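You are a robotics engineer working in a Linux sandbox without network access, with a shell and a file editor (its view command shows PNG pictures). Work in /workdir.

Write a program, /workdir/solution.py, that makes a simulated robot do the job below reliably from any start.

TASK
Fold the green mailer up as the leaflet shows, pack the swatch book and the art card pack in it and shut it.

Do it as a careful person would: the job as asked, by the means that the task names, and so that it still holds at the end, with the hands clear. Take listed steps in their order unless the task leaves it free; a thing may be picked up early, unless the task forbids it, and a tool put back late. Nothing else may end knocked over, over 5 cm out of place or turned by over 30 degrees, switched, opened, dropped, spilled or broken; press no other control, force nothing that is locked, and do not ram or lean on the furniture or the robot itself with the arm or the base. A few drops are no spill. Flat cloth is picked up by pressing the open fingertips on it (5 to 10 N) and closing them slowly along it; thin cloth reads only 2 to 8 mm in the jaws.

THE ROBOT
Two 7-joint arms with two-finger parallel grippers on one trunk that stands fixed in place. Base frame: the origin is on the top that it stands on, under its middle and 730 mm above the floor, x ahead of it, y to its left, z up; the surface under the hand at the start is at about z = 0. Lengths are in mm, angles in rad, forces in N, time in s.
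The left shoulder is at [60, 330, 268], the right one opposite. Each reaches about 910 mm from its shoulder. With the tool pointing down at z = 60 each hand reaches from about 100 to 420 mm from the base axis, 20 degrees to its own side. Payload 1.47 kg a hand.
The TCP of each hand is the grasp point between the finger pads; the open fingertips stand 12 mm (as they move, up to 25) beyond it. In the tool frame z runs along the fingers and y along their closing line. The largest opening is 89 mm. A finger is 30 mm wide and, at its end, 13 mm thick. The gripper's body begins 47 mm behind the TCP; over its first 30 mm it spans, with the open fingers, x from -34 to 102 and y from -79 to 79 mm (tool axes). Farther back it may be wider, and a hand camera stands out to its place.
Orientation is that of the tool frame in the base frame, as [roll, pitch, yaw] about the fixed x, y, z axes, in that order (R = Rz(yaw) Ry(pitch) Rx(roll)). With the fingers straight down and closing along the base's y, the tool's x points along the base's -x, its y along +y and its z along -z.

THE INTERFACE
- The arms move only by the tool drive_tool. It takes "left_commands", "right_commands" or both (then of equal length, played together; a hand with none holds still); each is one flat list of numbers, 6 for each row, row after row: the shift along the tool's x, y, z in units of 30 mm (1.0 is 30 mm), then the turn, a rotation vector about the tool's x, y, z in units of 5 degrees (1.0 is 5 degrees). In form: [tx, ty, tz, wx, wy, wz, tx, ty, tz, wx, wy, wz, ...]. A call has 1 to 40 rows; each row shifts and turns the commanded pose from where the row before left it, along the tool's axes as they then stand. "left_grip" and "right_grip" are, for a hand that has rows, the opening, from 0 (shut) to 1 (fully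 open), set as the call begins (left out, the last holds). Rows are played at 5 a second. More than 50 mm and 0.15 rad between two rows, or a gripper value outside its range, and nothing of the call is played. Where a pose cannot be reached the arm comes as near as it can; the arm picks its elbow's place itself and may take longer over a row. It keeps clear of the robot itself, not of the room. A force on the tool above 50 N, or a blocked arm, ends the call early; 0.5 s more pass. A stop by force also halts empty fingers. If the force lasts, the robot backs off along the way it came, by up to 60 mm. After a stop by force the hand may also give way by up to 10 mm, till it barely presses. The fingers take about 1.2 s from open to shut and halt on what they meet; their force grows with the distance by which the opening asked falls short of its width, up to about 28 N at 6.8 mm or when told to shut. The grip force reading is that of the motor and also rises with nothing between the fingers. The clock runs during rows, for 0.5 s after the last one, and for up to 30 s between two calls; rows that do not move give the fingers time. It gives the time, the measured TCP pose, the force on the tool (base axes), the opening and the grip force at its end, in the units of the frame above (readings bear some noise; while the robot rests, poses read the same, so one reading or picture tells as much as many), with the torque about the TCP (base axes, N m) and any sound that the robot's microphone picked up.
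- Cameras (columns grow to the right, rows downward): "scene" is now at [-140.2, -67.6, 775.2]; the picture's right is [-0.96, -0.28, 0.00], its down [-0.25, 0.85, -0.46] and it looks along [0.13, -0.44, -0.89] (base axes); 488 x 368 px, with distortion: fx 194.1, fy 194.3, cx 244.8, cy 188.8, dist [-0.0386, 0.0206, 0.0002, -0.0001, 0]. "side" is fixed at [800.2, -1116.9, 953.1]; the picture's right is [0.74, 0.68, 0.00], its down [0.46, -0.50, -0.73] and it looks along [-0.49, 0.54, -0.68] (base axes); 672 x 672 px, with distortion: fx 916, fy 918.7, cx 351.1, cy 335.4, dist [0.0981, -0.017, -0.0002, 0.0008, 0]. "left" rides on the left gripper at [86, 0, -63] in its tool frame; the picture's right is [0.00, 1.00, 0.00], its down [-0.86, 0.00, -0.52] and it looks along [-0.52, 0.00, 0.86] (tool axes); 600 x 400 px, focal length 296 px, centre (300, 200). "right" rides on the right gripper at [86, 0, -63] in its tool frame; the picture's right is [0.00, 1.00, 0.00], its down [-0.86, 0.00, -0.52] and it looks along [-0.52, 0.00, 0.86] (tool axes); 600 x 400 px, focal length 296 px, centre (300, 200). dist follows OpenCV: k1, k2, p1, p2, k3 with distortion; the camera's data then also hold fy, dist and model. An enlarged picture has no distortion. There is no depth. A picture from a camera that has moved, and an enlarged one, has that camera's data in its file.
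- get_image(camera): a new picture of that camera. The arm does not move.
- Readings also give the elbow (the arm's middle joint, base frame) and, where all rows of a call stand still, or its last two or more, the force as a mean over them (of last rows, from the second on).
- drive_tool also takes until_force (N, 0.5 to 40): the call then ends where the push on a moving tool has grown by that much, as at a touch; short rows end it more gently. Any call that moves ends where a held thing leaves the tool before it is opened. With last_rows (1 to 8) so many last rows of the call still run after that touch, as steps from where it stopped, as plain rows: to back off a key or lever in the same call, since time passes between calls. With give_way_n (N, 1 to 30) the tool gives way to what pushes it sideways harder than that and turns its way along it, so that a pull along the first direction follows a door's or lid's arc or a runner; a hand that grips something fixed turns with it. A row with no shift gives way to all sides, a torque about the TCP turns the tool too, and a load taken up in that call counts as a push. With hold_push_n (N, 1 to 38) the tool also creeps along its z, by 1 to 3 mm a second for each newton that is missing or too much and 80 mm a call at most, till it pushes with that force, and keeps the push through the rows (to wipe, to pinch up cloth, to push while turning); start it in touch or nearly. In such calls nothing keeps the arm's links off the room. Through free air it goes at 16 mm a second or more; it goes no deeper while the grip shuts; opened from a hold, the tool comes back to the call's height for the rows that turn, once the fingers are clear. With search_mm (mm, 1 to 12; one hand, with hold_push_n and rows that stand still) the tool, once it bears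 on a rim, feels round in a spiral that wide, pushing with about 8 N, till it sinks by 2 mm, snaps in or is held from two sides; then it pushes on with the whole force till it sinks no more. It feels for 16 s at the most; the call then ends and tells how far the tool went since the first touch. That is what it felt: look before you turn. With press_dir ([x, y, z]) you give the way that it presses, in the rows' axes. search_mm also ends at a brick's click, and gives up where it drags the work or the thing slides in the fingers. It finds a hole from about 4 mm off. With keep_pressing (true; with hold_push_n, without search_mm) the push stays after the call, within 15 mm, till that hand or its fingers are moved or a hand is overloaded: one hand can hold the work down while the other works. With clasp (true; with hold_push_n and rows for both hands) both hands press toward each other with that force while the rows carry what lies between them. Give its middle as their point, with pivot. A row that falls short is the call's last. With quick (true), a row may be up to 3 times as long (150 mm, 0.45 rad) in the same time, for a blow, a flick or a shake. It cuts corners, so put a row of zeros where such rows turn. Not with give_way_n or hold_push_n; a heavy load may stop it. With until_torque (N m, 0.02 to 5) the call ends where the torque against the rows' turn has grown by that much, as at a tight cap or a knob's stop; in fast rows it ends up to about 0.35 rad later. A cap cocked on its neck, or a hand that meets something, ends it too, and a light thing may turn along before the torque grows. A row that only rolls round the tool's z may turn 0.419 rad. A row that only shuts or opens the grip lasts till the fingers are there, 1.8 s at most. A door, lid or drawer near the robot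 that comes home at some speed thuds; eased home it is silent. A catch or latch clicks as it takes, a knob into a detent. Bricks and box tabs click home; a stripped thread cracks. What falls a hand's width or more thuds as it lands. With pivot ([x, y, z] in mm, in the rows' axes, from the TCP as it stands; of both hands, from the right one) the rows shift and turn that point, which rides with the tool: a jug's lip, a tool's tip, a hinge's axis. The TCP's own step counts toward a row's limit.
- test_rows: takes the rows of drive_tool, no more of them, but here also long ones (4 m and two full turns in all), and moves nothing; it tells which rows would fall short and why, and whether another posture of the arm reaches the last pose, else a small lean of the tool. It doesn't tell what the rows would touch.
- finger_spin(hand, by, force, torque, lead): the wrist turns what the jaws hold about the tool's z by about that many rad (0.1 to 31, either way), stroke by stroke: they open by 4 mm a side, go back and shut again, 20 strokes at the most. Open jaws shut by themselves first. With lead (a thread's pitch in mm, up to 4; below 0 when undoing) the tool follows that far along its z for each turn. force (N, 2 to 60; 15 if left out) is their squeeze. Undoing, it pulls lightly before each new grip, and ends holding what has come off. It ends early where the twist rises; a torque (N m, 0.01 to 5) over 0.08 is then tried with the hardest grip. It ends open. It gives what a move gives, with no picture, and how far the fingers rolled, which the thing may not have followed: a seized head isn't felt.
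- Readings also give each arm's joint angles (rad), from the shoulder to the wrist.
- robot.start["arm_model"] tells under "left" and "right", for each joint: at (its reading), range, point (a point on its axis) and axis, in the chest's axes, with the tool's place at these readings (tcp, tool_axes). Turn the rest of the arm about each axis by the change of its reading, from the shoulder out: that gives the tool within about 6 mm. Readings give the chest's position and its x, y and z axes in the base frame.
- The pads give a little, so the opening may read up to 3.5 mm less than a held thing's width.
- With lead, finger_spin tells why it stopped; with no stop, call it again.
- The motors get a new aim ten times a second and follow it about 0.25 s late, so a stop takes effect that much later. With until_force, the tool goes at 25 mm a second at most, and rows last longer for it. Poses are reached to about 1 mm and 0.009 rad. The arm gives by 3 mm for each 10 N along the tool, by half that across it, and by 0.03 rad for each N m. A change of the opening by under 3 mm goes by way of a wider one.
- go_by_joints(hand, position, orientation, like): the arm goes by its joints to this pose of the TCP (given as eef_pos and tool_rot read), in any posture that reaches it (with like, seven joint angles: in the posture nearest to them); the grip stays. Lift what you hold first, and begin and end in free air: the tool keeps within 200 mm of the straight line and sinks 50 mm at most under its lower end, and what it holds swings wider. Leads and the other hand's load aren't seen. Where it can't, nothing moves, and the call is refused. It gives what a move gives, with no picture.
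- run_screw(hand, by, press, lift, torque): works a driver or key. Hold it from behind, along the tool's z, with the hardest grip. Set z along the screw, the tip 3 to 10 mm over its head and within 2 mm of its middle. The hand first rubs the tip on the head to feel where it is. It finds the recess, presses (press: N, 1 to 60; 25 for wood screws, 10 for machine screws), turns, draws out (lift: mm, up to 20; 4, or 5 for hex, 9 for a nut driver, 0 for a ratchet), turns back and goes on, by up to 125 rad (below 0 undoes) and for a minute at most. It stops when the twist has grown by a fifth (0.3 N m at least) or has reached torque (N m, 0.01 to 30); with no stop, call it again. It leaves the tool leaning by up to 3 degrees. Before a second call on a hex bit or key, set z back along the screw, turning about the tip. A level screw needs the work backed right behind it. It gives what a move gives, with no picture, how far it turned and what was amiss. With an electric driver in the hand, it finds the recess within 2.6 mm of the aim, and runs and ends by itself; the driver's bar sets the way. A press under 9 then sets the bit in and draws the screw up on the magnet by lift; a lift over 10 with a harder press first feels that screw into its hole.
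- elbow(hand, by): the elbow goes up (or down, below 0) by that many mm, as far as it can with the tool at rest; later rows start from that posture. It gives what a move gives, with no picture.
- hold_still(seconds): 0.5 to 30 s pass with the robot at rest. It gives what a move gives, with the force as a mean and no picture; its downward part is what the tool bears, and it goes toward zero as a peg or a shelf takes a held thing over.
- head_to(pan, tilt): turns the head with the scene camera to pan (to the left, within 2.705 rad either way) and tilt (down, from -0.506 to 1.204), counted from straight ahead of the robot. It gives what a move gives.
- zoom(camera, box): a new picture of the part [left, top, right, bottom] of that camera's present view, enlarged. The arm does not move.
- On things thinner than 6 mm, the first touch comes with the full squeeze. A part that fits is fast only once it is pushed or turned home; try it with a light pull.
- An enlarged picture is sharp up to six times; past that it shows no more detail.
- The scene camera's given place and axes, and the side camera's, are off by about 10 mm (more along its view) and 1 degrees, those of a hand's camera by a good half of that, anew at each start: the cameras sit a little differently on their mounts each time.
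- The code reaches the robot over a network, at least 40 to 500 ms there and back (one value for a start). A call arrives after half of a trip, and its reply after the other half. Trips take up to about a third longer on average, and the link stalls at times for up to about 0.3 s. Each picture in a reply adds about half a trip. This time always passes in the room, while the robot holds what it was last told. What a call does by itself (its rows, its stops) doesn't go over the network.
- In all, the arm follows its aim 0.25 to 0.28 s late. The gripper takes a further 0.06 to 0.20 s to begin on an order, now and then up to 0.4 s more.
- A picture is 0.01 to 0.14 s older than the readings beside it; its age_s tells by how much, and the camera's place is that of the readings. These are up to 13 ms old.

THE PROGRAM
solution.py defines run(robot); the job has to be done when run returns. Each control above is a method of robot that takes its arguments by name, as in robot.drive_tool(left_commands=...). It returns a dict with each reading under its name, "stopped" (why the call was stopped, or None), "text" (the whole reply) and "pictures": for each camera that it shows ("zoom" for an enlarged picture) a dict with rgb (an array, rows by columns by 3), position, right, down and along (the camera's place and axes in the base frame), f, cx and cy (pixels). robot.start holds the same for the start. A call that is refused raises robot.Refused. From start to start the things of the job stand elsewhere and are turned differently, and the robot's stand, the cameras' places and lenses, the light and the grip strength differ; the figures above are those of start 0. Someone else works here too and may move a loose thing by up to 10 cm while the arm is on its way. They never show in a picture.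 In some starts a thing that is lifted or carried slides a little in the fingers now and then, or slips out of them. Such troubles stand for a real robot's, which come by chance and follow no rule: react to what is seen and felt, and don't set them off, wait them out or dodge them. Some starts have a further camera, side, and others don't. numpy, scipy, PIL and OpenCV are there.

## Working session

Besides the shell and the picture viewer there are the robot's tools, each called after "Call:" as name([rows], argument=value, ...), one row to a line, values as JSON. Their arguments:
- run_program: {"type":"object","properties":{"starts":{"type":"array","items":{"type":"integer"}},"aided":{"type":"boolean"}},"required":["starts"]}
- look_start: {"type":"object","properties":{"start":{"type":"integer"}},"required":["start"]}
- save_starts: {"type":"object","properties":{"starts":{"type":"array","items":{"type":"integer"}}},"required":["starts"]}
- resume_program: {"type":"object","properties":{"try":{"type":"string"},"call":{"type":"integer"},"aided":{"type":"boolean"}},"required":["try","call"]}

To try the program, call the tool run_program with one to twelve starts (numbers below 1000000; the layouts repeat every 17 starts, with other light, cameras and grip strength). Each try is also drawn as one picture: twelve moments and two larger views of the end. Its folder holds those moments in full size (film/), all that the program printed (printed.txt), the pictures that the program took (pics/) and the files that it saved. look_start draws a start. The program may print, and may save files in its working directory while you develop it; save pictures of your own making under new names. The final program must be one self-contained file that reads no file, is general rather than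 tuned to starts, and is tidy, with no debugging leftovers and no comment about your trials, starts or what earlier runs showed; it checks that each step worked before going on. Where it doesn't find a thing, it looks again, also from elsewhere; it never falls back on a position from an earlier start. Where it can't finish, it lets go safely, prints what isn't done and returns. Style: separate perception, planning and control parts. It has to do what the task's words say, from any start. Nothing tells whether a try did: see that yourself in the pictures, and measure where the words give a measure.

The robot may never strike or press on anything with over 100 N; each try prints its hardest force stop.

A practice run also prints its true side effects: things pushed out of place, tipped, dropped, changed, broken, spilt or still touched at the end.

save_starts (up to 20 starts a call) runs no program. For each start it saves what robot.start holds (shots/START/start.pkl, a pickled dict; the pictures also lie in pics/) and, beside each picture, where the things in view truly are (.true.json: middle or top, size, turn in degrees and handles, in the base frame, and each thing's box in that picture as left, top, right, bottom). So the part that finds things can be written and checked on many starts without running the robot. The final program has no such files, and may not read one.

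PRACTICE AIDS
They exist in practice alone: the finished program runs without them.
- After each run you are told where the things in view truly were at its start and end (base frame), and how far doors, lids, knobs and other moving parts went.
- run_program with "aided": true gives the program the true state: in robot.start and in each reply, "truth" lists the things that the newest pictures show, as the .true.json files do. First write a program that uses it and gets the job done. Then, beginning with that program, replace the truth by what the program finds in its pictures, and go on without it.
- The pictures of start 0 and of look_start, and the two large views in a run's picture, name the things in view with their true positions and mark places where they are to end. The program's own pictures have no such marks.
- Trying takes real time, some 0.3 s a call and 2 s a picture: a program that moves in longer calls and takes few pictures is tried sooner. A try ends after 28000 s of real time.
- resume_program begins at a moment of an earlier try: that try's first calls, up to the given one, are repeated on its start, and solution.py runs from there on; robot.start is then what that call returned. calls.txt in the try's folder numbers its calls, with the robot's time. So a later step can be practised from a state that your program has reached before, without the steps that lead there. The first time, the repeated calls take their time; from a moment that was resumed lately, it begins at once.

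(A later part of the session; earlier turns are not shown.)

Call:
run_program(starts=[0,1,4,5,7,11,13,15], aided=true)

```text
start 0: the program crashed; ended at 95 s after 42 calls; force stops 0; side effects: none; picture: runs/079_start0/film.png
truly, at the start (base frame, mm): green mailer middle [239.0, -383.0, 2.0], turned 114.0 degrees; swatch book middle [101.0, -643.0, 9.0], turned -60.0 degrees; green mailer inside top [235.0, -384.0, 3.0], turned 114.0 degrees; art card pack middle [17.0, -121.0, 9.0], turned 112.0 degrees; green mailer left lid wing middle [125.0, -541.0, 2.0], turned to 0.0 degrees (shut 90.0, open 0.0); green mailer tuck flap middle [13.0, -482.0, 2.0], turned to -0.0 degrees (shut 90.0, open 0.0); green mailer left back ear middle [207.0, -516.0, 2.0], turned to 0.0 degrees (shut 90.0, open 0.0); green mailer lid middle [86.0, -450.0, 2.0], turned to -0.0 degrees (shut 90.0, open 0.0); green mailer right front ear middle [271.0, -250.0, 2.0], turned to -0.0 degrees (shut 90.0, open 0.0); green mailer left inner wall middle [314.0, -553.0, 2.0], turned to 0.0 degrees (shut 90.0, open 0.0); green mailer left wall top middle [301.0, -523.0, 2.0], turned to 0.0 degrees (shut 90.0, open 0.0); green mailer left outer wall middle [287.0, -492.0, 2.0], turned to -0.0 degrees (shut 90.0, open 0.0); green mailer back wall middle [161.0, -417.0, 2.0], turned to -0.0 degrees (shut 90.0, open 0.0); green mailer front wall middle [316.0, -349.0, 2.0], turned to 0.0 degrees (shut 90.0, open 0.0); mailer leaflet middle [-201.0, -443.0, 133.0], turned 88.0 degrees; green mailer right inner wall middle [164.0, -213.0, 2.0], turned to 0.0 degrees (shut 90.0, open 0.0)
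truly, at the end (base frame, mm): green mailer middle [239.0, -383.0, 2.0], turned 114.0 degrees; swatch book middle [101.0, -643.0, 9.0], turned -60.0 degrees; green mailer inside top [235.0, -384.0, 3.0], turned 114.0 degrees; art card pack middle [256.0, 130.0, 9.0], turned 163.0 degrees; green mailer right inner wall middle [164.0, -213.0, 2.0], turned to 0.0 degrees (shut 90.0, open 0.0); green mailer right front ear middle [271.0, -250.0, 2.0], turned to -0.0 degrees (shut 90.0, open 0.0); green mailer right wall top middle [177.0, -243.0, 2.0], turned to 0.0 degrees (shut 90.0, open 0.0); green mailer right outer wall middle [191.0, -274.0, 2.0], turned to -0.0 degrees (shut 90.0, open 0.0)
truly, parts that move: green mailer left lid wing turns from 90 (shut) to 0 (open) degrees: 0 at the start, 0 to 0 on the way, 0 at the end; green mailer tuck flap turns from 90 (shut) to 0 (open) degrees: -0 at the start, -0 to -0 on the way, -0 at the end; green mailer left back ear turns from 90 (shut) to 0 (open) degrees: 0 at the start, 0 to 0 on the way, 0 at the end; green mailer lid turns from 90 (shut) to 0 (open) degrees: -0 at the start, -0 to -0 on the way, -0 at the end; green mailer right front ear turns from 90 (shut) to 0 (open) degrees: -0 at the start, -0 to -0 on the way, -0 at the end; green mailer left inner wall turns from 90 (shut) to 0 (open) degrees: 0 at the start, 0 to 0 on the way, 0 at the end; green mailer left wall top turns from 90 (shut) to 0 (open) degrees: 0 at the start, 0 to 0 on the way, 0 at the end; green mailer left outer wall turns from 90 (shut) to 0 (open) degrees: -0 at the start, -0 to -0 on the way, -0 at the end
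Trying to put the things aside: stopped in row 29 (left hand): the arm was blocked (forearm on something outside); the commanded pose is now the measured one.
Trying to put the things aside: stopped (left hand): the arm was blocked (forearm on something outside); the commanded pose is now the measured one.
Trying to put the things aside: stopped (left hand): the arm was blocked; the commanded pose is now the measured one.
Not done: put the things aside; bring the blank before the robot; check the cameras on the blank; raise the front wall; crease the back wall; stand the long walls up; fold the left ears in; raise the left side flap; roll the left side in; fold the right ears in; raise the right side flap; roll the right side in; pack the swatch book; pack the art card pack; fold the tuck flap; fold the left wing; fold the right wing; shut the lid; press the lid home.
165s 42 calls cpu 26
Traceback (most recent call last):
  File "solution.py", line 2556, in run
    try: do_job(p); p.let_go()
                    ~~~~~~~~^^
  File "solution.py", line 2089, in let_go
    self.perch_hands()
    ~~~~~~~~~~~~~~~~^^
  File "solution.py", line 2070, in perch_hands
    self.hands.perch(arm)
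    ~~~~~~~~~~~~~~~~^^^^^
  File "solution.py", line 1962, in perch
    self.enter(arm, [perch(arm)])
    ~~~~~~~~~~^^^^^^^^^^^^^^^^^^^
  File "solution.py", line 1935, in enter
    elif self.make_transfer(arm, transfer, opening):
         ~~~~~~~~~~~~~~~~~~^^^^^^^^^^^^^^^^^^^^^^^^
  File "solution.py", line 1951, in make_transfer
    if not self.body.swing(arm, transfer.entry[0], transfer.joints):
           ~~~~~~~~~~~~~~~^^^^^^^^^^^^^^^^^^^^^^^^^^^^^^^^^^^^^^^^^
  File "solution.py", line 1677, in swing
    raise Trouble(reply["stopped"])
<run_path>.Trouble: stopped (left hand): the arm was blocked (forearm on something outside); the commanded pose is now the measured one

start 1: the program crashed; ended at 525 s after 267 calls; force stops 0; side effects: mailer front is still touched; picture: runs/079_start1/film.png
truly, at the start (base frame, mm): green mailer middle [318.0, -295.0, 2.0], turned 88.0 degrees; swatch book middle [184.0, -553.0, 9.0], turned 160.0 degrees; green mailer inside top [314.0, -295.0, 3.0], turned 88.0 degrees; art card pack middle [190.0, 22.0, 9.0], turned 139.0 degrees; green mailer right front ear middle [404.0, -189.0, 2.0], turned to -0.0 degrees (shut 90.0, open 0.0); green mailer right inner wall middle [324.0, -109.0, 2.0], turned to 0.0 degrees (shut 90.0, open 0.0); green mailer right wall top middle [323.0, -143.0, 2.0], turned to 0.0 degrees (shut 90.0, open 0.0); green mailer right outer wall middle [322.0, -176.0, 2.0], turned to -0.0 degrees (shut 90.0, open 0.0); green mailer front wall middle [402.0, -298.0, 2.0], turned to -0.0 degrees (shut 90.0, open 0.0); green mailer right back ear middle [238.0, -184.0, 2.0], turned to 0.0 degrees (shut 90.0, open 0.0); mailer leaflet middle [-138.0, -410.0, 133.0], turned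 88.0 degrees
truly, at the end (base frame, mm): green mailer middle [216.0, -29.0, 2.0], turned 75.0 degrees; swatch book middle [184.0, -553.0, 9.0], turned 160.0 degrees; green mailer inside top [212.0, -28.0, 3.0], turned 75.0 degrees; art card pack middle [260.0, 290.0, 9.0], turned -180.0 degrees; green mailer front wall middle [269.0, -43.0, 32.0], turned to 87.7 degrees (shut 90.0, open 0.0); green mailer left front ear middle [242.0, -148.0, 31.0], turned to -1.0 degrees (shut 90.0, open 0.0); green mailer left outer wall middle [185.0, -144.0, 2.0], turned to 0.9 degrees (shut 90.0, open 0.0); green mailer left wall top middle [176.0, -176.0, 2.0], turned to 1.2 degrees (shut 90.0, open 0.0); green mailer back wall middle [155.0, -12.0, 31.0], turned to 72.0 degrees (shut 90.0, open 0.0); green mailer left back ear middle [122.0, -115.0, 27.0], turned to -14.3 degrees (shut 90.0, open 0.0); green mailer right front ear middle [268.0, 45.0, 32.0], turned to 89.4 degrees (shut 90.0, open 0.0); green mailer left inner wall middle [168.0, -209.0, 4.0], turned to 0.6 degrees (shut 90.0, open 0.0); green mailer left lid wing middle [108.0, -103.0, 111.0], turned to 0.3 degrees (shut 90.0, open 0.0); green mailer lid middle [134.0, -7.0, 111.0], turned to 4.5 degrees (shut 90.0, open 0.0); green mailer right back ear middle [200.0, 68.0, 37.0], turned to 79.3 degrees (shut 90.0, open 0.0); green mailer right outer wall middle [245.0, 79.0, 22.0], turned to 40.6 degrees (shut 90.0, open 0.0)
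truly, parts that move: green mailer right front ear turns from 90 (shut) to 0 (open) degrees: -0 at the start, -4.9 to 171.8 on the way, 89.4 at the end; green mailer right inner wall turns from 90 (shut) to 0 (open) degrees: 0 at the start, 0 to 5.7 on the way, 1.4 at the end; green mailer right wall top turns from 90 (shut) to 0 (open) degrees: 0 at the start, -0.1 to 6.6 on the way, 1.4 at the end; green mailer right outer wall turns from 90 (shut) to 0 (open) degrees: -0 at the start, -0 to 87.8 on the way, 40.6 at the end; green mailer front wall turns from 90 (shut) to 0 (open) degrees: -0 at the start, -0 to 137.7 on the way, 87.7 at the end; green mailer right back ear turns from 90 (shut) to 0 (open) degrees: 0 at the start, -36.9 to 153.7 on the way, 79.3 at the end; green mailer left back ear turns from 90 (shut) to 0 (open) degrees: 0 at the start, -36.9 to 0.4 on the way, -14.3 at the end; green mailer left lid wing turns from 90 (shut) to 0 (open) degrees: 0 at the start, 0 to 0.3 on the way, 0.3 at the end
952s 267 calls cpu 80
Traceback (most recent call last):
  File "solution.py", line 2556, in run
    try: do_job(p); p.let_go()
         ~~~~~~^^^
  File "solution.py", line 2429, in do_job
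    if not attempt(packer, name, action, folds):
           ~~~~~~~^^^^^^^^^^^^^^^^^^^^^^^^^^^^^
  File "solution.py", line 2419, in attempt
    action()
    ~~~~~~^^
  File "solution.py", line 2545, in g
    try: f()
         ~^^
  File "solution.py", line 2275, in roll_side
    strokes = self.lay(([] if self.is_locked(-side) else back_nudge()) + side_roll(as_left), side)
                                                                         ~~~~~~~~~^^^^^^^^^
  File "solution.py", line 1302, in side_roll
    return up + curl[outer > 75:] + [Stroke([backed(astride(70, 20, 30), 70)])]
                ~~~~^^^^^^^^^^^^^
TypeError: slice indices must be integers or None or have an __index__ method

start 4: the program crashed; ended at 846 s after 448 calls; force stops 0; side effects: mailer front is still touched; picture: runs/079_start4/film.png
truly, at the start (base frame, mm): green mailer middle [75.0, -149.0, 2.0], turned -166.0 degrees; swatch book middle [200.0, -546.0, 9.0], turned 40.0 degrees; green mailer inside top [76.0, -153.0, 3.0], turned -166.0 degrees; art card pack middle [144.0, 44.0, 9.0], turned 12.0 degrees; green mailer left inner wall middle [256.0, -104.0, 2.0], turned to 0.0 degrees (shut 90.0, open 0.0); green mailer left wall top middle [223.0, -112.0, 2.0], turned to 0.0 degrees (shut 90.0, open 0.0); green mailer left outer wall middle [191.0, -120.0, 2.0], turned to -0.0 degrees (shut 90.0, open 0.0); green mailer left front ear middle [160.0, -42.0, 2.0], turned to -0.0 degrees (shut 90.0, open 0.0); green mailer left back ear middle [201.0, -204.0, 2.0], turned to 0.0 degrees (shut 90.0, open 0.0); green mailer tuck flap middle [135.0, -389.0, 2.0], turned to -0.0 degrees (shut 90.0, open 0.0)
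truly, at the end (base frame, mm): green mailer middle [216.0, -27.0, 2.0], turned 75.0 degrees; swatch book middle [200.0, -546.0, 9.0], turned 40.0 degrees; green mailer inside top [212.0, -26.0, 4.0], turned 75.0 degrees; art card pack middle [252.0, 290.0, 9.0], turned 180.0 degrees; green mailer front wall middle [269.0, -41.0, 32.0], turned to 88.0 degrees (shut 90.0, open 0.0); green mailer left front ear middle [241.0, -147.0, 30.0], turned to -1.2 degrees (shut 90.0, open 0.0); green mailer left outer wall middle [185.0, -142.0, 2.0], turned to 0.9 degrees (shut 90.0, open 0.0); green mailer left wall top middle [176.0, -175.0, 2.0], turned to 1.3 degrees (shut 90.0, open 0.0); green mailer back wall middle [155.0, -11.0, 32.0], turned to 73.7 degrees (shut 90.0, open 0.0); green mailer right front ear middle [268.0, 47.0, 33.0], turned to 89.9 degrees (shut 90.0, open 0.0); green mailer left back ear middle [122.0, -114.0, 28.0], turned to -14.5 degrees (shut 90.0, open 0.0); green mailer left inner wall middle [167.0, -207.0, 4.0], turned to 1.3 degrees (shut 90.0, open 0.0); green mailer lid middle [133.0, -6.0, 111.0], turned to 0.5 degrees (shut 90.0, open 0.0); green mailer left lid wing middle [107.0, -102.0, 111.0], turned to 0.2 degrees (shut 90.0, open 0.0); green mailer right back ear middle [201.0, 69.0, 37.0], turned to 79.1 degrees (shut 90.0, open 0.0); green mailer right outer wall middle [245.0, 82.0, 21.0], turned to 37.1 degrees (shut 90.0, open 0.0)
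truly, parts that move: green mailer left inner wall turns from 90 (shut) to 0 (open) degrees: 0 at the start, -0.2 to 1.9 on the way, 1.3 at the end; green mailer left wall top turns from 90 (shut) to 0 (open) degrees: 0 at the start, -0.5 to 2.9 on the way, 1.3 at the end; green mailer left outer wall turns from 90 (shut) to 0 (open) degrees: -0 at the start, -2 to 2.7 on the way, 0.9 at the end; green mailer left front ear turns from 90 (shut) to 0 (open) degrees: -0 at the start, -2.2 to 0.3 on the way, -1.2 at the end; green mailer left back ear turns from 90 (shut) to 0 (open) degrees: 0 at the start, -36.2 to 0.3 on the way, -14.5 at the end; green mailer tuck flap turns from 90 (shut) to 0 (open) degrees: -0 at the start, -0 to 1.1 on the way, 1.1 at the end; green mailer left lid wing turns from 90 (shut) to 0 (open) degrees: 0 at the start, 0 to 0.2 on the way, 0.2 at the end; green mailer lid turns from 90 (shut) to 0 (open) degrees: -0 at the start, -0.2 to 1.2 on the way, 0.5 at the end
Trying to put the things aside: stopped in row 20 (right hand): the held thing left the tool; the commanded pose is now the measured one.
1519s 448 calls cpu 167
Traceback (most recent call last):
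  File "solution.py", line 2556, in run
    try: do_job(p); p.let_go()
         ~~~~~~^^^
  File "solution.py", line 2429, in do_job
    if not attempt(packer, name, action, folds):
           ~~~~~~~^^^^^^^^^^^^^^^^^^^^^^^^^^^^^
  File "solution.py", line 2419, in attempt
    action()
    ~~~~~~^^
  File "solution.py", line 2545, in g
    try: f()
         ~^^
  File "solution.py", line 2275, in roll_side
    strokes = self.lay(([] if self.is_locked(-side) else back_nudge()) + side_roll(as_left), side)
                                                                         ~~~~~~~~~^^^^^^^^^
  File "solution.py", line 1302, in side_roll
    return up + curl[outer > 75:] + [Stroke([backed(astride(70, 20, 30), 70)])]
                ~~~~^^^^^^^^^^^^^
TypeError: slice indices must be integers or None or have an __index__ method

start 5: the program crashed; ended at 615 s after 279 calls; force stops 0; side effects: mailer front is still touched; picture: runs/079_start5/film.png
truly, at the start (base frame, mm): green mailer middle [178.0, 62.0, 2.0], turned 126.0 degrees; swatch book middle [309.0, 343.0, 9.0], turned -54.0 degrees; green mailer inside top [175.0, 59.0, 3.0], turned 126.0 degrees; art card pack middle [288.0, -306.0, 9.0], turned -143.0 degrees; mailer leaflet middle [491.0, 12.0, 133.0], turned -97.0 degrees; green mailer left inner wall middle [287.0, -89.0, 2.0], turned to 0.0 degrees (shut 90.0, open 0.0); green mailer left front ear middle [309.0, 22.0, 2.0], turned to -0.0 degrees (shut 90.0, open 0.0); green mailer left wall top middle [268.0, -62.0, 2.0], turned to 0.0 degrees (shut 90.0, open 0.0); green mailer left outer wall middle [248.0, -35.0, 2.0], turned to -0.0 degrees (shut 90.0, open 0.0); green mailer front wall middle [246.0,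 111.0, 2.0], turned to 0.0 degrees (shut 90.0, open 0.0); green mailer right front ear middle [181.0, 198.0, 2.0], turned to -0.0 degrees (shut 90.0, open 0.0); green mailer left back ear middle [175.0, -75.0, 2.0], turned to 0.0 degrees (shut 90.0, open 0.0); green mailer right outer wall middle [108.0, 158.0, 2.0], turned to -0.0 degrees (shut 90.0, open 0.0); green mailer right wall top middle [88.0, 185.0, 2.0], turned to 0.0 degrees (shut 90.0, open 0.0); green mailer right inner wall middle [69.0, 212.0, 2.0], turned to 0.0 degrees (shut 90.0, open 0.0); green mailer left lid wing middle [100.0, -117.0, 2.0], turned to 0.0 degrees (shut 90.0, open 0.0)
truly, at the end (base frame, mm): green mailer middle [215.0, 29.0, 2.0], turned 105.0 degrees; swatch book middle [253.0, -290.0, 9.0], turned 179.0 degrees; green mailer inside top [211.0, 27.0, 3.0], turned 105.0 degrees; art card pack middle [254.0, -365.0, 9.0], turned -180.0 degrees; green mailer front wall middle [268.0, 43.0, 33.0], turned to 87.4 degrees (shut 90.0, open 0.0); green mailer right front ear middle [239.0, 148.0, 31.0], turned to -1.1 degrees (shut 90.0, open 0.0); green mailer right outer wall middle [183.0, 143.0, 2.0], turned to 0.8 degrees (shut 90.0, open 0.0); green mailer right wall top middle [174.0, 176.0, 3.0], turned to 1.3 degrees (shut 90.0, open 0.0); green mailer back wall middle [155.0, 12.0, 31.0], turned to 75.9 degrees (shut 90.0, open 0.0); green mailer right back ear middle [120.0, 114.0, 28.0], turned to -18.1 degrees (shut 90.0, open 0.0); green mailer left front ear middle [268.0, -46.0, 32.0], turned to 88.3 degrees (shut 90.0, open 0.0); green mailer right inner wall middle [165.0, 208.0, 5.0], turned to 1.3 degrees (shut 90.0, open 0.0); green mailer right lid wing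 middle [109.0, 102.0, 112.0], turned to 0.3 degrees (shut 90.0, open 0.0); green mailer lid middle [136.0, 7.0, 111.0], turned to 0.6 degrees (shut 90.0, open 0.0); green mailer left back ear middle [201.0, -66.0, 36.0], turned to 83.7 degrees (shut 90.0, open 0.0); green mailer left outer wall middle [244.0, -79.0, 22.0], turned to 41.0 degrees (shut 90.0, open 0.0)
truly, parts that move: green mailer left inner wall turns from 90 (shut) to 0 (open) degrees: 0 at the start, 0 to 5.8 on the way, 1.3 at the end; green mailer left front ear turns from 90 (shut) to 0 (open) degrees: -0 at the start, -3.6 to 167.9 on the way, 88.3 at the end; green mailer left wall top turns from 90 (shut) to 0 (open) degrees: 0 at the start, -0.2 to 6.6 on the way, 1.2 at the end; green mailer left outer wall turns from 90 (shut) to 0 (open) degrees: -0 at the start, -0.4 to 87.8 on the way, 41 at the end; green mailer front wall turns from 90 (shut) to 0 (open) degrees: 0 at the start, 0 to 137.1 on the way, 87.4 at the end; green mailer right front ear turns from 90 (shut) to 0 (open) degrees: -0 at the start, -3.6 to 0.2 on the way, -1.1 at the end; green mailer left back ear turns from 90 (shut) to 0 (open) degrees: 0 at the start, -41.5 to 159.7 on the way, 83.7 at the end; green mailer right outer wall turns from 90 (shut) to 0 (open) degrees: -0 at the start, -0 to 2.7 on the way, 0.8 at the end
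Trying to put the things aside: the swatch book is not where it was.
Trying to put the things aside: the swatch book has been moved.
1032s 279 calls cpu 107
Traceback (most recent call last):
  File "solution.py", line 2556, in run
    try: do_job(p); p.let_go()
         ~~~~~~^^^
  File "solution.py", line 2429, in do_job
    if not attempt(packer, name, action, folds):
           ~~~~~~~^^^^^^^^^^^^^^^^^^^^^^^^^^^^^
  File "solution.py", line 2419, in attempt
    action()
    ~~~~~~^^
  File "solution.py", line 2545, in g
    try: f()
         ~^^
  File "solution.py", line 2275, in roll_side
    strokes = self.lay(([] if self.is_locked(-side) else back_nudge()) + side_roll(as_left), side)
                                                                         ~~~~~~~~~^^^^^^^^^
  File "solution.py", line 1302, in side_roll
    return up + curl[outer > 75:] + [Stroke([backed(astride(70, 20, 30), 70)])]
                ~~~~^^^^^^^^^^^^^
TypeError: slice indices must be integers or None or have an __index__ method

start 7: the program crashed; ended at 423 s after 214 calls; force stops 0; side effects: mailer front is still touched; picture: runs/079_start7/film.png
truly, at the start (base frame, mm): green mailer middle [214.0, -49.0, 2.0], turned 119.0 degrees; swatch book middle [284.0, -487.0, 9.0], turned -60.0 degrees; green mailer inside top [211.0, -51.0, 3.0], turned 119.0 degrees; art card pack middle [18.0, 129.0, 9.0], turned 39.0 degrees; pan tray leaflet middle [-206.0, -840.0, 393.0], turned -90.0 degrees; green mailer left front ear middle [340.0, -103.0, 2.0], turned to -0.0 degrees (shut 90.0, open 0.0); green mailer front wall middle [287.0, -8.0, 2.0], turned to 0.0 degrees (shut 90.0, open 0.0); green mailer left outer wall middle [272.0, -153.0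, 2.0], turned to -0.0 degrees (shut 90.0, open 0.0); green mailer left wall top middle [289.0, -182.0, 2.0], turned to 0.0 degrees (shut 90.0, open 0.0); green mailer left inner wall middle [305.0, -211.0, 2.0], turned to 0.0 degrees (shut 90.0, open 0.0); green mailer right front ear middle [233.0, 86.0, 2.0], turned to -0.0 degrees (shut 90.0, open 0.0)
truly, at the end (base frame, mm): green mailer middle [213.0, -27.0, 3.0], turned 75.0 degrees; swatch book middle [284.0, -487.0, 9.0], turned -60.0 degrees; green mailer inside top [210.0, -26.0, 4.0], turned 75.0 degrees; art card pack middle [265.0, 290.0, 9.0], turned 0.0 degrees; green mailer front wall middle [267.0, -41.0, 34.0], turned to 86.9 degrees (shut 90.0, open 0.0); green mailer left front ear middle [238.0, -146.0, 32.0], turned to -0.8 degrees (shut 90.0, open 0.0); green mailer left outer wall middle [182.0, -142.0, 3.0], turned to 0.8 degrees (shut 90.0, open 0.0); green mailer left wall top middle [173.0, -174.0, 3.0], turned to 1.3 degrees (shut 90.0, open 0.0); green mailer back wall middle [150.0, -10.0, 30.0], turned to 68.3 degrees (shut 90.0, open 0.0); green mailer right front ear middle [266.0, 48.0, 34.0], turned to 87.0 degrees (shut 90.0, open 0.0); green mailer left back ear middle [118.0, -113.0, 27.0], turned to -9.9 degrees (shut 90.0, open 0.0); green mailer left inner wall middle [165.0, -206.0, 5.0], turned to 1.3 degrees (shut 90.0, open 0.0); green mailer left lid wing middle [93.0, -98.0, 107.0], turned to 0.1 degrees (shut 90.0, open 0.0); green mailer lid middle [119.0, -2.0, 107.0], turned to 0.5 degrees (shut 90.0, open 0.0); green mailer right back ear middle [195.0, 72.0, 38.0], turned to 76.5 degrees (shut 90.0, open 0.0); green mailer right outer wall middle [242.0,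 81.0, 23.0], turned to 39.7 degrees (shut 90.0, open 0.0)
truly, parts that move: green mailer left front ear turns from 90 (shut) to 0 (open) degrees: -0 at the start, -5.7 to -0 on the way, -0.8 at the end; green mailer front wall turns from 90 (shut) to 0 (open) degrees: 0 at the start, 0 to 139.1 on the way, 86.9 at the end; green mailer left outer wall turns from 90 (shut) to 0 (open) degrees: -0 at the start, -0 to 2.7 on the way, 0.8 at the end; green mailer left wall top turns from 90 (shut) to 0 (open) degrees: 0 at the start, -0.6 to 2.5 on the way, 1.3 at the end; green mailer left inner wall turns from 90 (shut) to 0 (open) degrees: 0 at the start, 0 to 1.7 on the way, 1.3 at the end; green mailer right front ear turns from 90 (shut) to 0 (open) degrees: -0 at the start, -5.7 to 169.4 on the way, 87 at the end; green mailer right outer wall turns from 90 (shut) to 0 (open) degrees: -0 at the start, -0 to 88.7 on the way, 39.7 at the end; green mailer right wall top turns from 90 (shut) to 0 (open) degrees: 0 at the start, 0 to 6.5 on the way, 1.1 at the end
824s 214 calls cpu 92
Traceback (most recent call last):
  File "solution.py", line 2556, in run
    try: do_job(p); p.let_go()
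         ~~~~~~^^^
  File "solution.py", line 2429, in do_job
    if not attempt(packer, name, action, folds):
           ~~~~~~~^^^^^^^^^^^^^^^^^^^^^^^^^^^^^
  File "solution.py", line 2419, in attempt
    action()
    ~~~~~~^^
  File "solution.py", line 2545, in g
    try: f()
         ~^^
  File "solution.py", line 2275, in roll_side
    strokes = self.lay(([] if self.is_locked(-side) else back_nudge()) + side_roll(as_left), side)
                                                                         ~~~~~~~~~^^^^^^^^^
  File "solution.py", line 1302, in side_roll
    return up + curl[outer > 75:] + [Stroke([backed(astride(70, 20, 30), 70)])]
                ~~~~^^^^^^^^^^^^^
TypeError: slice indices must be integers or None or have an __index__ method

start 11: the program crashed; ended at 419 s after 232 calls; force stops 0; side effects: mailer front is still touched; picture: runs/079_start11/film.png
truly, at the start (base frame, mm): green mailer middle [183.0, -136.0, 2.0], turned 67.0 degrees; swatch book middle [235.0, -498.0, 9.0], turned -14.0 degrees; green mailer inside top [179.0, -134.0, 3.0], turned 67.0 degrees; art card pack middle [239.0, 204.0, 9.0], turned -97.0 degrees; green mailer right front ear middle [302.0, -68.0, 2.0], turned to -0.0 degrees (shut 90.0, open 0.0); green mailer front wall middle [260.0, -169.0, 2.0], turned to 0.0 degrees (shut 90.0, open 0.0); green mailer right wall top middle [242.0, 5.0, 2.0], turned to 0.0 degrees (shut 90.0, open 0.0); green mailer right inner wall middle [255.0, 35.0, 2.0], turned to 0.0 degrees (shut 90.0, open 0.0); green mailer right outer wall middle [229.0, -26.0, 2.0], turned to -0.0 degrees (shut 90.0, open 0.0); green mailer left front ear middle [217.0, -269.0, 2.0], turned to -0.0 degrees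 (shut 90.0, open 0.0); green mailer right back ear middle [148.0, -4.0, 2.0], turned to 0.0 degrees (shut 90.0, open 0.0)
truly, at the end (base frame, mm): green mailer middle [213.0, -26.0, 2.0], turned 75.0 degrees; swatch book middle [235.0, -498.0, 9.0], turned -14.0 degrees; green mailer inside top [209.0, -25.0, 4.0], turned 75.0 degrees; art card pack middle [252.0, 291.0, 9.0], turned 0.0 degrees; green mailer front wall middle [266.0, -40.0, 32.0], turned to 87.8 degrees (shut 90.0, open 0.0); green mailer left front ear middle [239.0, -145.0, 30.0], turned to -1.0 degrees (shut 90.0, open 0.0); green mailer left outer wall middle [183.0, -141.0, 2.0], turned to 1.0 degrees (shut 90.0, open 0.0); green mailer left wall top middle [174.0, -173.0, 2.0], turned to 1.3 degrees (shut 90.0, open 0.0); green mailer back wall middle [151.0, -10.0, 32.0], turned to 72.4 degrees (shut 90.0, open 0.0); green mailer left back ear middle [120.0, -113.0, 27.0], turned to -13.0 degrees (shut 90.0, open 0.0); green mailer right front ear middle [265.0, 49.0, 33.0], turned to 89.3 degrees (shut 90.0, open 0.0); green mailer left inner wall middle [166.0, -206.0, 4.0], turned to 1.3 degrees (shut 90.0, open 0.0); green mailer left lid wing middle [102.0, -100.0, 110.0], turned to 0.2 degrees (shut 90.0, open 0.0); green mailer lid middle [128.0, -4.0, 111.0], turned to 0.6 degrees (shut 90.0, open 0.0); green mailer right back ear middle [196.0, 72.0, 38.0], turned to 77.5 degrees (shut 90.0, open 0.0); green mailer right outer wall middle [241.0, 83.0, 22.0], turned to 37.9 degrees (shut 90.0, open 0.0)
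truly, parts that move: green mailer right front ear turns from 90 (shut) to 0 (open) degrees: -0 at the start, -3.8 to 172 on the way, 89.3 at the end; green mailer front wall turns from 90 (shut) to 0 (open) degrees: 0 at the start, 0 to 137.4 on the way, 87.8 at the end; green mailer right wall top turns from 90 (shut) to 0 (open) degrees: 0 at the start, 0 to 6.2 on the way, 0.9 at the end; green mailer right inner wall turns from 90 (shut) to 0 (open) degrees: 0 at the start, 0 to 5.4 on the way, 1 at the end; green mailer right outer wall turns from 90 (shut) to 0 (open) degrees: -0 at the start, -0 to 88.7 on the way, 37.9 at the end; green mailer left front ear turns from 90 (shut) to 0 (open) degrees: -0 at the start, -3.8 to 0.1 on the way, -1 at the end; green mailer right back ear turns from 90 (shut) to 0 (open) degrees: 0 at the start, -35.3 to 151.9 on the way, 77.5 at the end; green mailer left inner wall turns from 90 (shut) to 0 (open) degrees: 0 at the start, 0 to 1.7 on the way, 1.3 at the end
829s 232 calls cpu 75
Traceback (most recent call last):
  File "solution.py", line 2556, in run
    try: do_job(p); p.let_go()
         ~~~~~~^^^
  File "solution.py", line 2429, in do_job
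    if not attempt(packer, name, action, folds):
           ~~~~~~~^^^^^^^^^^^^^^^^^^^^^^^^^^^^^
  File "solution.py", line 2419, in attempt
    action()
    ~~~~~~^^
  File "solution.py", line 2545, in g
    try: f()
         ~^^
  File "solution.py", line 2275, in roll_side
    strokes = self.lay(([] if self.is_locked(-side) else back_nudge()) + side_roll(as_left), side)
                                                                         ~~~~~~~~~^^^^^^^^^
  File "solution.py", line 1302, in side_roll
    return up + curl[outer > 75:] + [Stroke([backed(astride(70, 20, 30), 70)])]
                ~~~~^^^^^^^^^^^^^
TypeError: slice indices must be integers or None or have an __index__ method

start 13: the program crashed; ended at 512 s after 252 calls; force stops 0; side effects: mailer front is still touched; picture: runs/079_start13/film.png
truly, at the start (base frame, mm): green mailer middle [199.0, -258.0, 2.0], turned 102.0 degrees; swatch book middle [13.0, -612.0, 9.0], turned -118.0 degrees; green mailer inside top [195.0, -258.0, 3.0], turned 102.0 degrees; art card pack middle [287.0, -50.0, 9.0], turned -37.0 degrees; green mailer right front ear middle [258.0, -134.0, 2.0], turned to -0.0 degrees (shut 90.0, open 0.0); green mailer left inner wall middle [236.0, -440.0, 2.0], turned to 0.0 degrees (shut 90.0, open 0.0); green mailer front wall middle [281.0, -241.0, 2.0], turned to 0.0 degrees (shut 90.0, open 0.0); green mailer left wall top middle [229.0, -407.0, 2.0], turned to 0.0 degrees (shut 90.0, open 0.0); green mailer right wall top middle [168.0, -108.0, 2.0], turned to 0.0 degrees (shut 90.0, open 0.0); green mailer right outer wall middle [175.0, -141.0, 2.0], turned to -0.0 degrees (shut 90.0, open 0.0); green mailer right inner wall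 middle [161.0, -75.0, 2.0], turned to 0.0 degrees (shut 90.0, open 0.0); green mailer left front ear middle [302.0, -347.0, 2.0], turned to -0.0 degrees (shut 90.0, open 0.0); green mailer left outer wall middle [223.0, -374.0, 2.0], turned to -0.0 degrees (shut 90.0, open 0.0); green mailer left back ear middle [139.0, -381.0, 2.0], turned to 0.0 degrees (shut 90.0, open 0.0); green mailer right back ear middle [95.0, -168.0, 2.0], turned to 0.0 degrees (shut 90.0, open 0.0); green mailer back wall middle [116.0, -275.0, 2.0], turned to -0.0 degrees (shut 90.0, open 0.0)
truly, at the end (base frame, mm): green mailer middle [212.0, -28.0, 2.0], turned 75.0 degrees; swatch book middle [13.0, -612.0, 9.0], turned -118.0 degrees; green mailer inside top [209.0, -27.0, 3.0], turned 75.0 degrees; art card pack middle [258.0, 290.0, 9.0], turned 0.0 degrees; green mailer front wall middle [266.0, -42.0, 32.0], turned to 87.6 degrees (shut 90.0, open 0.0); green mailer left front ear middle [238.0, -147.0, 31.0], turned to -0.9 degrees (shut 90.0, open 0.0); green mailer left outer wall middle [182.0, -143.0, 2.0], turned to 0.8 degrees (shut 90.0, open 0.0); green mailer left wall top middle [173.0, -175.0, 2.0], turned to 1.3 degrees (shut 90.0, open 0.0); green mailer back wall middle [152.0, -12.0, 31.0], turned to 74.6 degrees (shut 90.0, open 0.0); green mailer left back ear middle [119.0, -114.0, 28.0], turned to -17.6 degrees (shut 90.0, open 0.0); green mailer right front ear middle [264.0, 47.0, 32.0], turned to 89.3 degrees (shut 90.0, open 0.0); green mailer left inner wall middle [165.0, -208.0, 4.0], turned to 1.3 degrees (shut 90.0, open 0.0); green mailer left lid wing middle [108.0, -103.0, 112.0], turned to 0.1 degrees (shut 90.0, open 0.0); green mailer lid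 middle [133.0, -7.0, 112.0], turned to 3.1 degrees (shut 90.0, open 0.0); green mailer right back ear middle [197.0, 68.0, 37.0], turned to 80.9 degrees (shut 90.0, open 0.0); green mailer right outer wall middle [241.0, 81.0, 22.0], turned to 39.1 degrees (shut 90.0, open 0.0)
truly, parts that move: green mailer right front ear turns from 90 (shut) to 0 (open) degrees: -0 at the start, -2.9 to 171.1 on the way, 89.3 at the end; green mailer left inner wall turns from 90 (shut) to 0 (open) degrees: 0 at the start, 0 to 1.8 on the way, 1.3 at the end; green mailer front wall turns from 90 (shut) to 0 (open) degrees: 0 at the start, 0 to 138.1 on the way, 87.6 at the end; green mailer left wall top turns from 90 (shut) to 0 (open) degrees: 0 at the start, -0.6 to 2.6 on the way, 1.3 at the end; green mailer right wall top turns from 90 (shut) to 0 (open) degrees: 0 at the start, -0.1 to 6.6 on the way, 0.9 at the end; green mailer right outer wall turns from 90 (shut) to 0 (open) degrees: -0 at the start, -0 to 88.2 on the way, 39.1 at the end; green mailer right inner wall turns from 90 (shut) to 0 (open) degrees: 0 at the start, 0 to 5.7 on the way, 1 at the end; green mailer left front ear turns from 90 (shut) to 0 (open) degrees: -0 at the start, -2.9 to -0 on the way, -0.9 at the end
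930s 252 calls cpu 74
Traceback (most recent call last):
  File "solution.py", line 2556, in run
    try: do_job(p); p.let_go()
         ~~~~~~^^^
  File "solution.py", line 2429, in do_job
    if not attempt(packer, name, action, folds):
           ~~~~~~~^^^^^^^^^^^^^^^^^^^^^^^^^^^^^
  File "solution.py", line 2419, in attempt
    action()
    ~~~~~~^^
  File "solution.py", line 2545, in g
    try: f()
         ~^^
  File "solution.py", line 2275, in roll_side
    strokes = self.lay(([] if self.is_locked(-side) else back_nudge()) + side_roll(as_left), side)
                                                                         ~~~~~~~~~^^^^^^^^^
  File "solution.py", line 1302, in side_roll
    return up + curl[outer > 75:] + [Stroke([backed(astride(70, 20, 30), 70)])]
                ~~~~^^^^^^^^^^^^^
TypeError: slice indices must be integers or None or have an __index__ method

start 15: the program ran to its end; ended at 184 s after 81 calls; force stops 0; side effects: none; picture: runs/079_start15/film.png
truly, at the start (base frame, mm): green mailer middle [228.0, 437.0, 2.0], turned 77.0 degrees; swatch book middle [38.0, 677.0, 9.0], turned -161.0 degrees; green mailer inside top [224.0, 438.0, 3.0], turned 77.0 degrees; art card pack middle [88.0, 101.0, 9.0], turned 91.0 degrees; green mailer right lid wing middle [88.0, 572.0, 2.0], turned to 0.0 degrees (shut 90.0, open 0.0); green mailer right back ear middle [172.0, 562.0, 2.0], turned to 0.0 degrees (shut 90.0, open 0.0); green mailer left front ear middle [284.0, 312.0, 2.0], turned to -0.0 degrees (shut 90.0, open 0.0); green mailer right inner wall middle [271.0, 618.0, 2.0], turned to 0.0 degrees (shut 90.0, open 0.0); green mailer right wall top middle [263.0, 586.0, 2.0], turned to 0.0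 degrees (shut 90.0, open 0.0); green mailer tuck flap middle [-12.0, 494.0, 2.0], turned to -0.0 degrees (shut 90.0, open 0.0); green mailer lid middle [65.0, 475.0, 2.0], turned to -0.0 degrees (shut 90.0, open 0.0); green mailer right outer wall middle [256.0, 553.0, 2.0], turned to -0.0 degrees (shut 90.0, open 0.0); green mailer left inner wall middle [185.0, 256.0, 2.0], turned to 0.0 degrees (shut 90.0, open 0.0); green mailer left wall top middle [193.0, 288.0, 2.0], turned to 0.0 degrees (shut 90.0, open 0.0); green mailer back wall middle [146.0, 456.0, 2.0], turned to -0.0 degrees (shut 90.0, open 0.0)
truly, at the end (base frame, mm): green mailer middle [228.0, 437.0, 2.0], turned 77.0 degrees; swatch book middle [38.0, 677.0, 9.0], turned -161.0 degrees; green mailer inside top [224.0, 438.0, 3.0], turned 77.0 degrees; art card pack middle [88.0, 101.0, 9.0], turned 91.0 degrees; green mailer left front ear middle [284.0, 312.0, 2.0], turned to -0.0 degrees (shut 90.0, open 0.0); green mailer left inner wall middle [185.0, 256.0, 2.0], turned to 0.0 degrees (shut 90.0, open 0.0); green mailer left wall top middle [193.0, 288.0, 2.0], turned to 0.0 degrees (shut 90.0, open 0.0); mailer leaflet middle [474.0, 472.0, 133.0], turned -85.0 degrees; green mailer left outer wall middle [201.0, 321.0, 2.0], turned to -0.0 degrees (shut 90.0, open 0.0); green mailer front wall middle [310.0, 418.0, 2.0], turned to 0.0 degrees (shut 90.0, open 0.0)
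truly, parts that move: green mailer right lid wing turns from 90 (shut) to 0 (open) degrees: 0 at the start, 0 to 0 on the way, 0 at the end; green mailer right back ear turns from 90 (shut) to 0 (open) degrees: 0 at the start, 0 to 0 on the way, 0 at the end; green mailer left front ear turns from 90 (shut) to 0 (open) degrees: -0 at the start, -0 to -0 on the way, -0 at the end; green mailer right inner wall turns from 90 (shut) to 0 (open) degrees: 0 at the start, 0 to 0 on the way, 0 at the end; green mailer right wall top turns from 90 (shut) to 0 (open) degrees: 0 at the start, 0 to 0 on the way, 0 at the end; green mailer tuck flap turns from 90 (shut) to 0 (open) degrees: -0 at the start, -0 to -0 on the way, -0 at the end; green mailer lid turns from 90 (shut) to 0 (open) degrees: -0 at the start, -0 to -0 on the way, -0 at the end; green mailer right outer wall turns from 90 (shut) to 0 (open) degrees: -0 at the start, -0 to -0 on the way, -0 at the end
Trying to find the mailer and the things: the swatch book cannot be seen.
Trying to find the mailer and the things: the swatch book cannot be seen.
Trying to find the mailer and the things: the swatch book cannot be seen.
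Not done: find the mailer and the things; put the things aside; bring the blank before the robot; check the cameras on the blank; raise the front wall; crease the back wall; stand the long walls up; fold the left ears in; raise the left side flap; roll the left side in; fold the right ears in; raise the right side flap; roll the right side in; pack the swatch book; pack the art card pack; fold the tuck flap; fold the left wing; fold the right wing; shut the lid; press the lid home.
247s 81 calls cpu 29
```

```bash
cd /workdir; cut -c1-200 runs/079_start0/log.txt; grep -E "^(--|==)" runs/079_start5/log.txt | cut -c1-150 | head -24;  grep -E "^(--|==)" runs/079_start15/log.txt | cut -c1-150 | head -7
```

```text
1 find the maile go_by l p[359, 188, 380] w89 F[0, 0, 0][0, 0, 0]  
2 find the maile drive r p[226, -394, 276] w89 F[0, 0, 0][0, 0, 2]  
3 find the maile go_by r p[359, -187, 380] w89 F[-1, -1, 0][-1, 0, 0]  
-- e0 calibrate  -0.1,4.3,-0.3   1s
-- e1 find_missing  swa none art -0.1,0.7,-0.3  22s
15 find the maile go_by r p[258, -388, 311] w89 F[0, 0, 0][0, 0, 0]  
17 find the maile go_by r p[359, -188, 381] w89 F[0, 0, -1][1, 0, 0]  
-- e2 find_missing  swa -0.8,2.6,-0.9 art -0.1,0.7,-0.3  3s
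== s0 @0 find the mailer and th F2 (239,-383,114)  
18 put the things go_by r p[413, -218, 444] w89 F[0, 0, -1][0, -1, 1]  
19 put the things go_by r p[414, -232, 451] w89 F[0, 0, 1][0, 0, 0]  
20 put the things go_by l p[204, 52, 182] w89 F[0, -1, -1][0, 1, 0]  
21 put the things drive l p[25, -122, 158] w72 F[0, 0, 0][0, -1, 0]  left hand out of reach, approached as far as the arm can: row 9 (row 9: the arm would meet the other arm; short by 7.0 mm and 0.0 r
22 put the things drive l p[18, -124, 140] w72 F[0, 0, 0][0, 0, 0]  
-- e3 look_at_item  art 3.3,0.5,-0.2  2s
24 put the things drive l p[17, -122, 105] w72 F[1, 0, 0][1, 0, -1]  left hand out of reach, approached as far as the arm can: row 2 (row 2: the arm would meet the robot's body; short by 12.0 mm and 0
25 put the things drive l p[17, -123, 59] w72 F[0, 0, 1][0, 1, 0]  
-- e4 look_at_item  art 2.9,0.4,-0.1  1s
27 put the things drive l p[17, -122, 28] w72 F[-1, 0, 0][0, 0, 1]  
28 put the things drive l p[17, -122, 28] w54 F[0, 0, 0][-1, 1, -1]  
29 put the things drive l p[258, 130, 60] w54 F[1, 0, -1][1, 0, 0] stopped in row 29 (left hand): the arm was blocked (forearm  
== s1 @17 put the things aside F1 (239,-383,114)  TROUBLE stopped in row 29 (left hand): the arm was blocked (forearm on something outside); the com v11
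33 put the things drive l p[257, 130, 29] w54 F[0, 0, 1][0, 0, 0] stopped in row 13 (left hand): the force on the tool changed 
34 put the things drive l p[257, 130, 29] w64 F[0, 0, 0][-1, 0, 1]  
35 put the things drive l p[267, 127, 82] w64 F[1, 0, 0][0, 1, 0] stopped in row 7 (left hand): the arm was blocked (forearm o 
36 put the things go_by l p[273, 125, 89] w64 F[0, 1, 0][0, 0, 1] stopped (left hand): the arm was blocked (forearm on somethi 
== recover TROUBLE stopped (left hand): the arm was blocked (forearm on something outside); the commanded pos
37 put the things drive l p[272, 126, 89] w74 F[1, 0, -1][1, 0, 0]  
38 put the things drive l p[271, 126, 94] w74 F[1, 0, 0][0, 0, -1] stopped in row 3 (left hand): the arm was blocked (forearm o 
39 put the things go_by l p[278, 126, 101] w74 F[0, 0, -1][0, 0, 0] stopped (left hand): the arm was blocked; the commanded pose 
== recover TROUBLE stopped (left hand): the arm was blocked; the commanded pose is now the measured one
40 put the things drive l p[278, 126, 101] w84 F[1, 0, 0][-1, -1, 0]  
41 put the things drive l p[281, 123, 127] w84 F[0, -1, 0][0, 0, 0] stopped in row 5 (left hand): the arm was blocked (forearm o 
42 put the things go_by l p[283, 123, 131] w84 F[0, 0, 0][-1, 0, -1] stopped (left hand): the arm was blocked (forearm on somethi 
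-- e0 calibrate  -0.1,-0.1,-0.1   1s
-- e1 find_missing  swa 0.7,-0.5,0.4 art -0.3,-1.3,-0.5  5s
== s0 @0 find the mailer and th F1 (178,62,126)  
-- e2 look_at_item  art -0.1,1.6,-0.1  3s
-- e3 look_at_item  art 0.4,1.3,-0.8  3s
-- e4 look_at_held  art -0.7,-0.3,-0.3  3s
-- e5 look_at_item  art -0.1,2.1,0.1  3s
-- e6 look_at_item  swa 0.3,-0.3,-0.2  2s
-- e7 look_at_item  swa none !! 2s
== s1 @13 put the things aside F2 (178,62,126)  TROUBLE the swatch book is not where it was v14
-- e8 observe  s1.00 0.0,-0.2,-0.1   6s
-- e9 find_missing  swa 0.6,-0.4,0.9 art -0.1,2.1,0.1  1s
-- e10 look_at_item  swa 0.5,-2.9,0.3  2s
-- e11 look_at_item  swa -0.6,-3.4,0.5  2s
-- e12 look_at_held  swa -1.5,0.8,-179.9  2s
-- e13 look_at_item  swa 0.4,-0.8,-0.4 !! 3s
== s2 @57 put the things aside F2 (178,62,126)  TROUBLE the swatch book has been moved v32
-- e14 observe  s1.00 -0.1,-0.3,-0.1   7s
== s3 @84 put the things aside F0 (178,62,126)  
-- e15 confirm  -0.2,-0.5,-0.2   4s
-- e16 observe  s1.00 0.2,-0.2,-0.2   6s
-- e17 confirm  0.1,-0.3,-0.2   4s
-- e18 observe  s1.00 0.0,-0.3,-0.2   7s
-- e19 confirm  -0.0,-0.3,-0.1   5s
-- e0 calibrate  -0.1,-1.0,0.1   0s
-- e1 find_missing  swa none art -0.3,-1.6,0.4  9s
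-- e2 find_missing  swa none art -0.3,-1.6,0.4  3s
-- e3 find_missing  swa none art -0.3,-1.6,0.4  1s
-- e4 find_missing  swa none art -0.3,-1.6,0.4  1s
-- e5 find_missing  swa none art -0.3,-1.6,0.4  3s
== s0 @0 find the mailer and th F2 (228,437,77)  TROUBLE the swatch book cannot be seen v12
```

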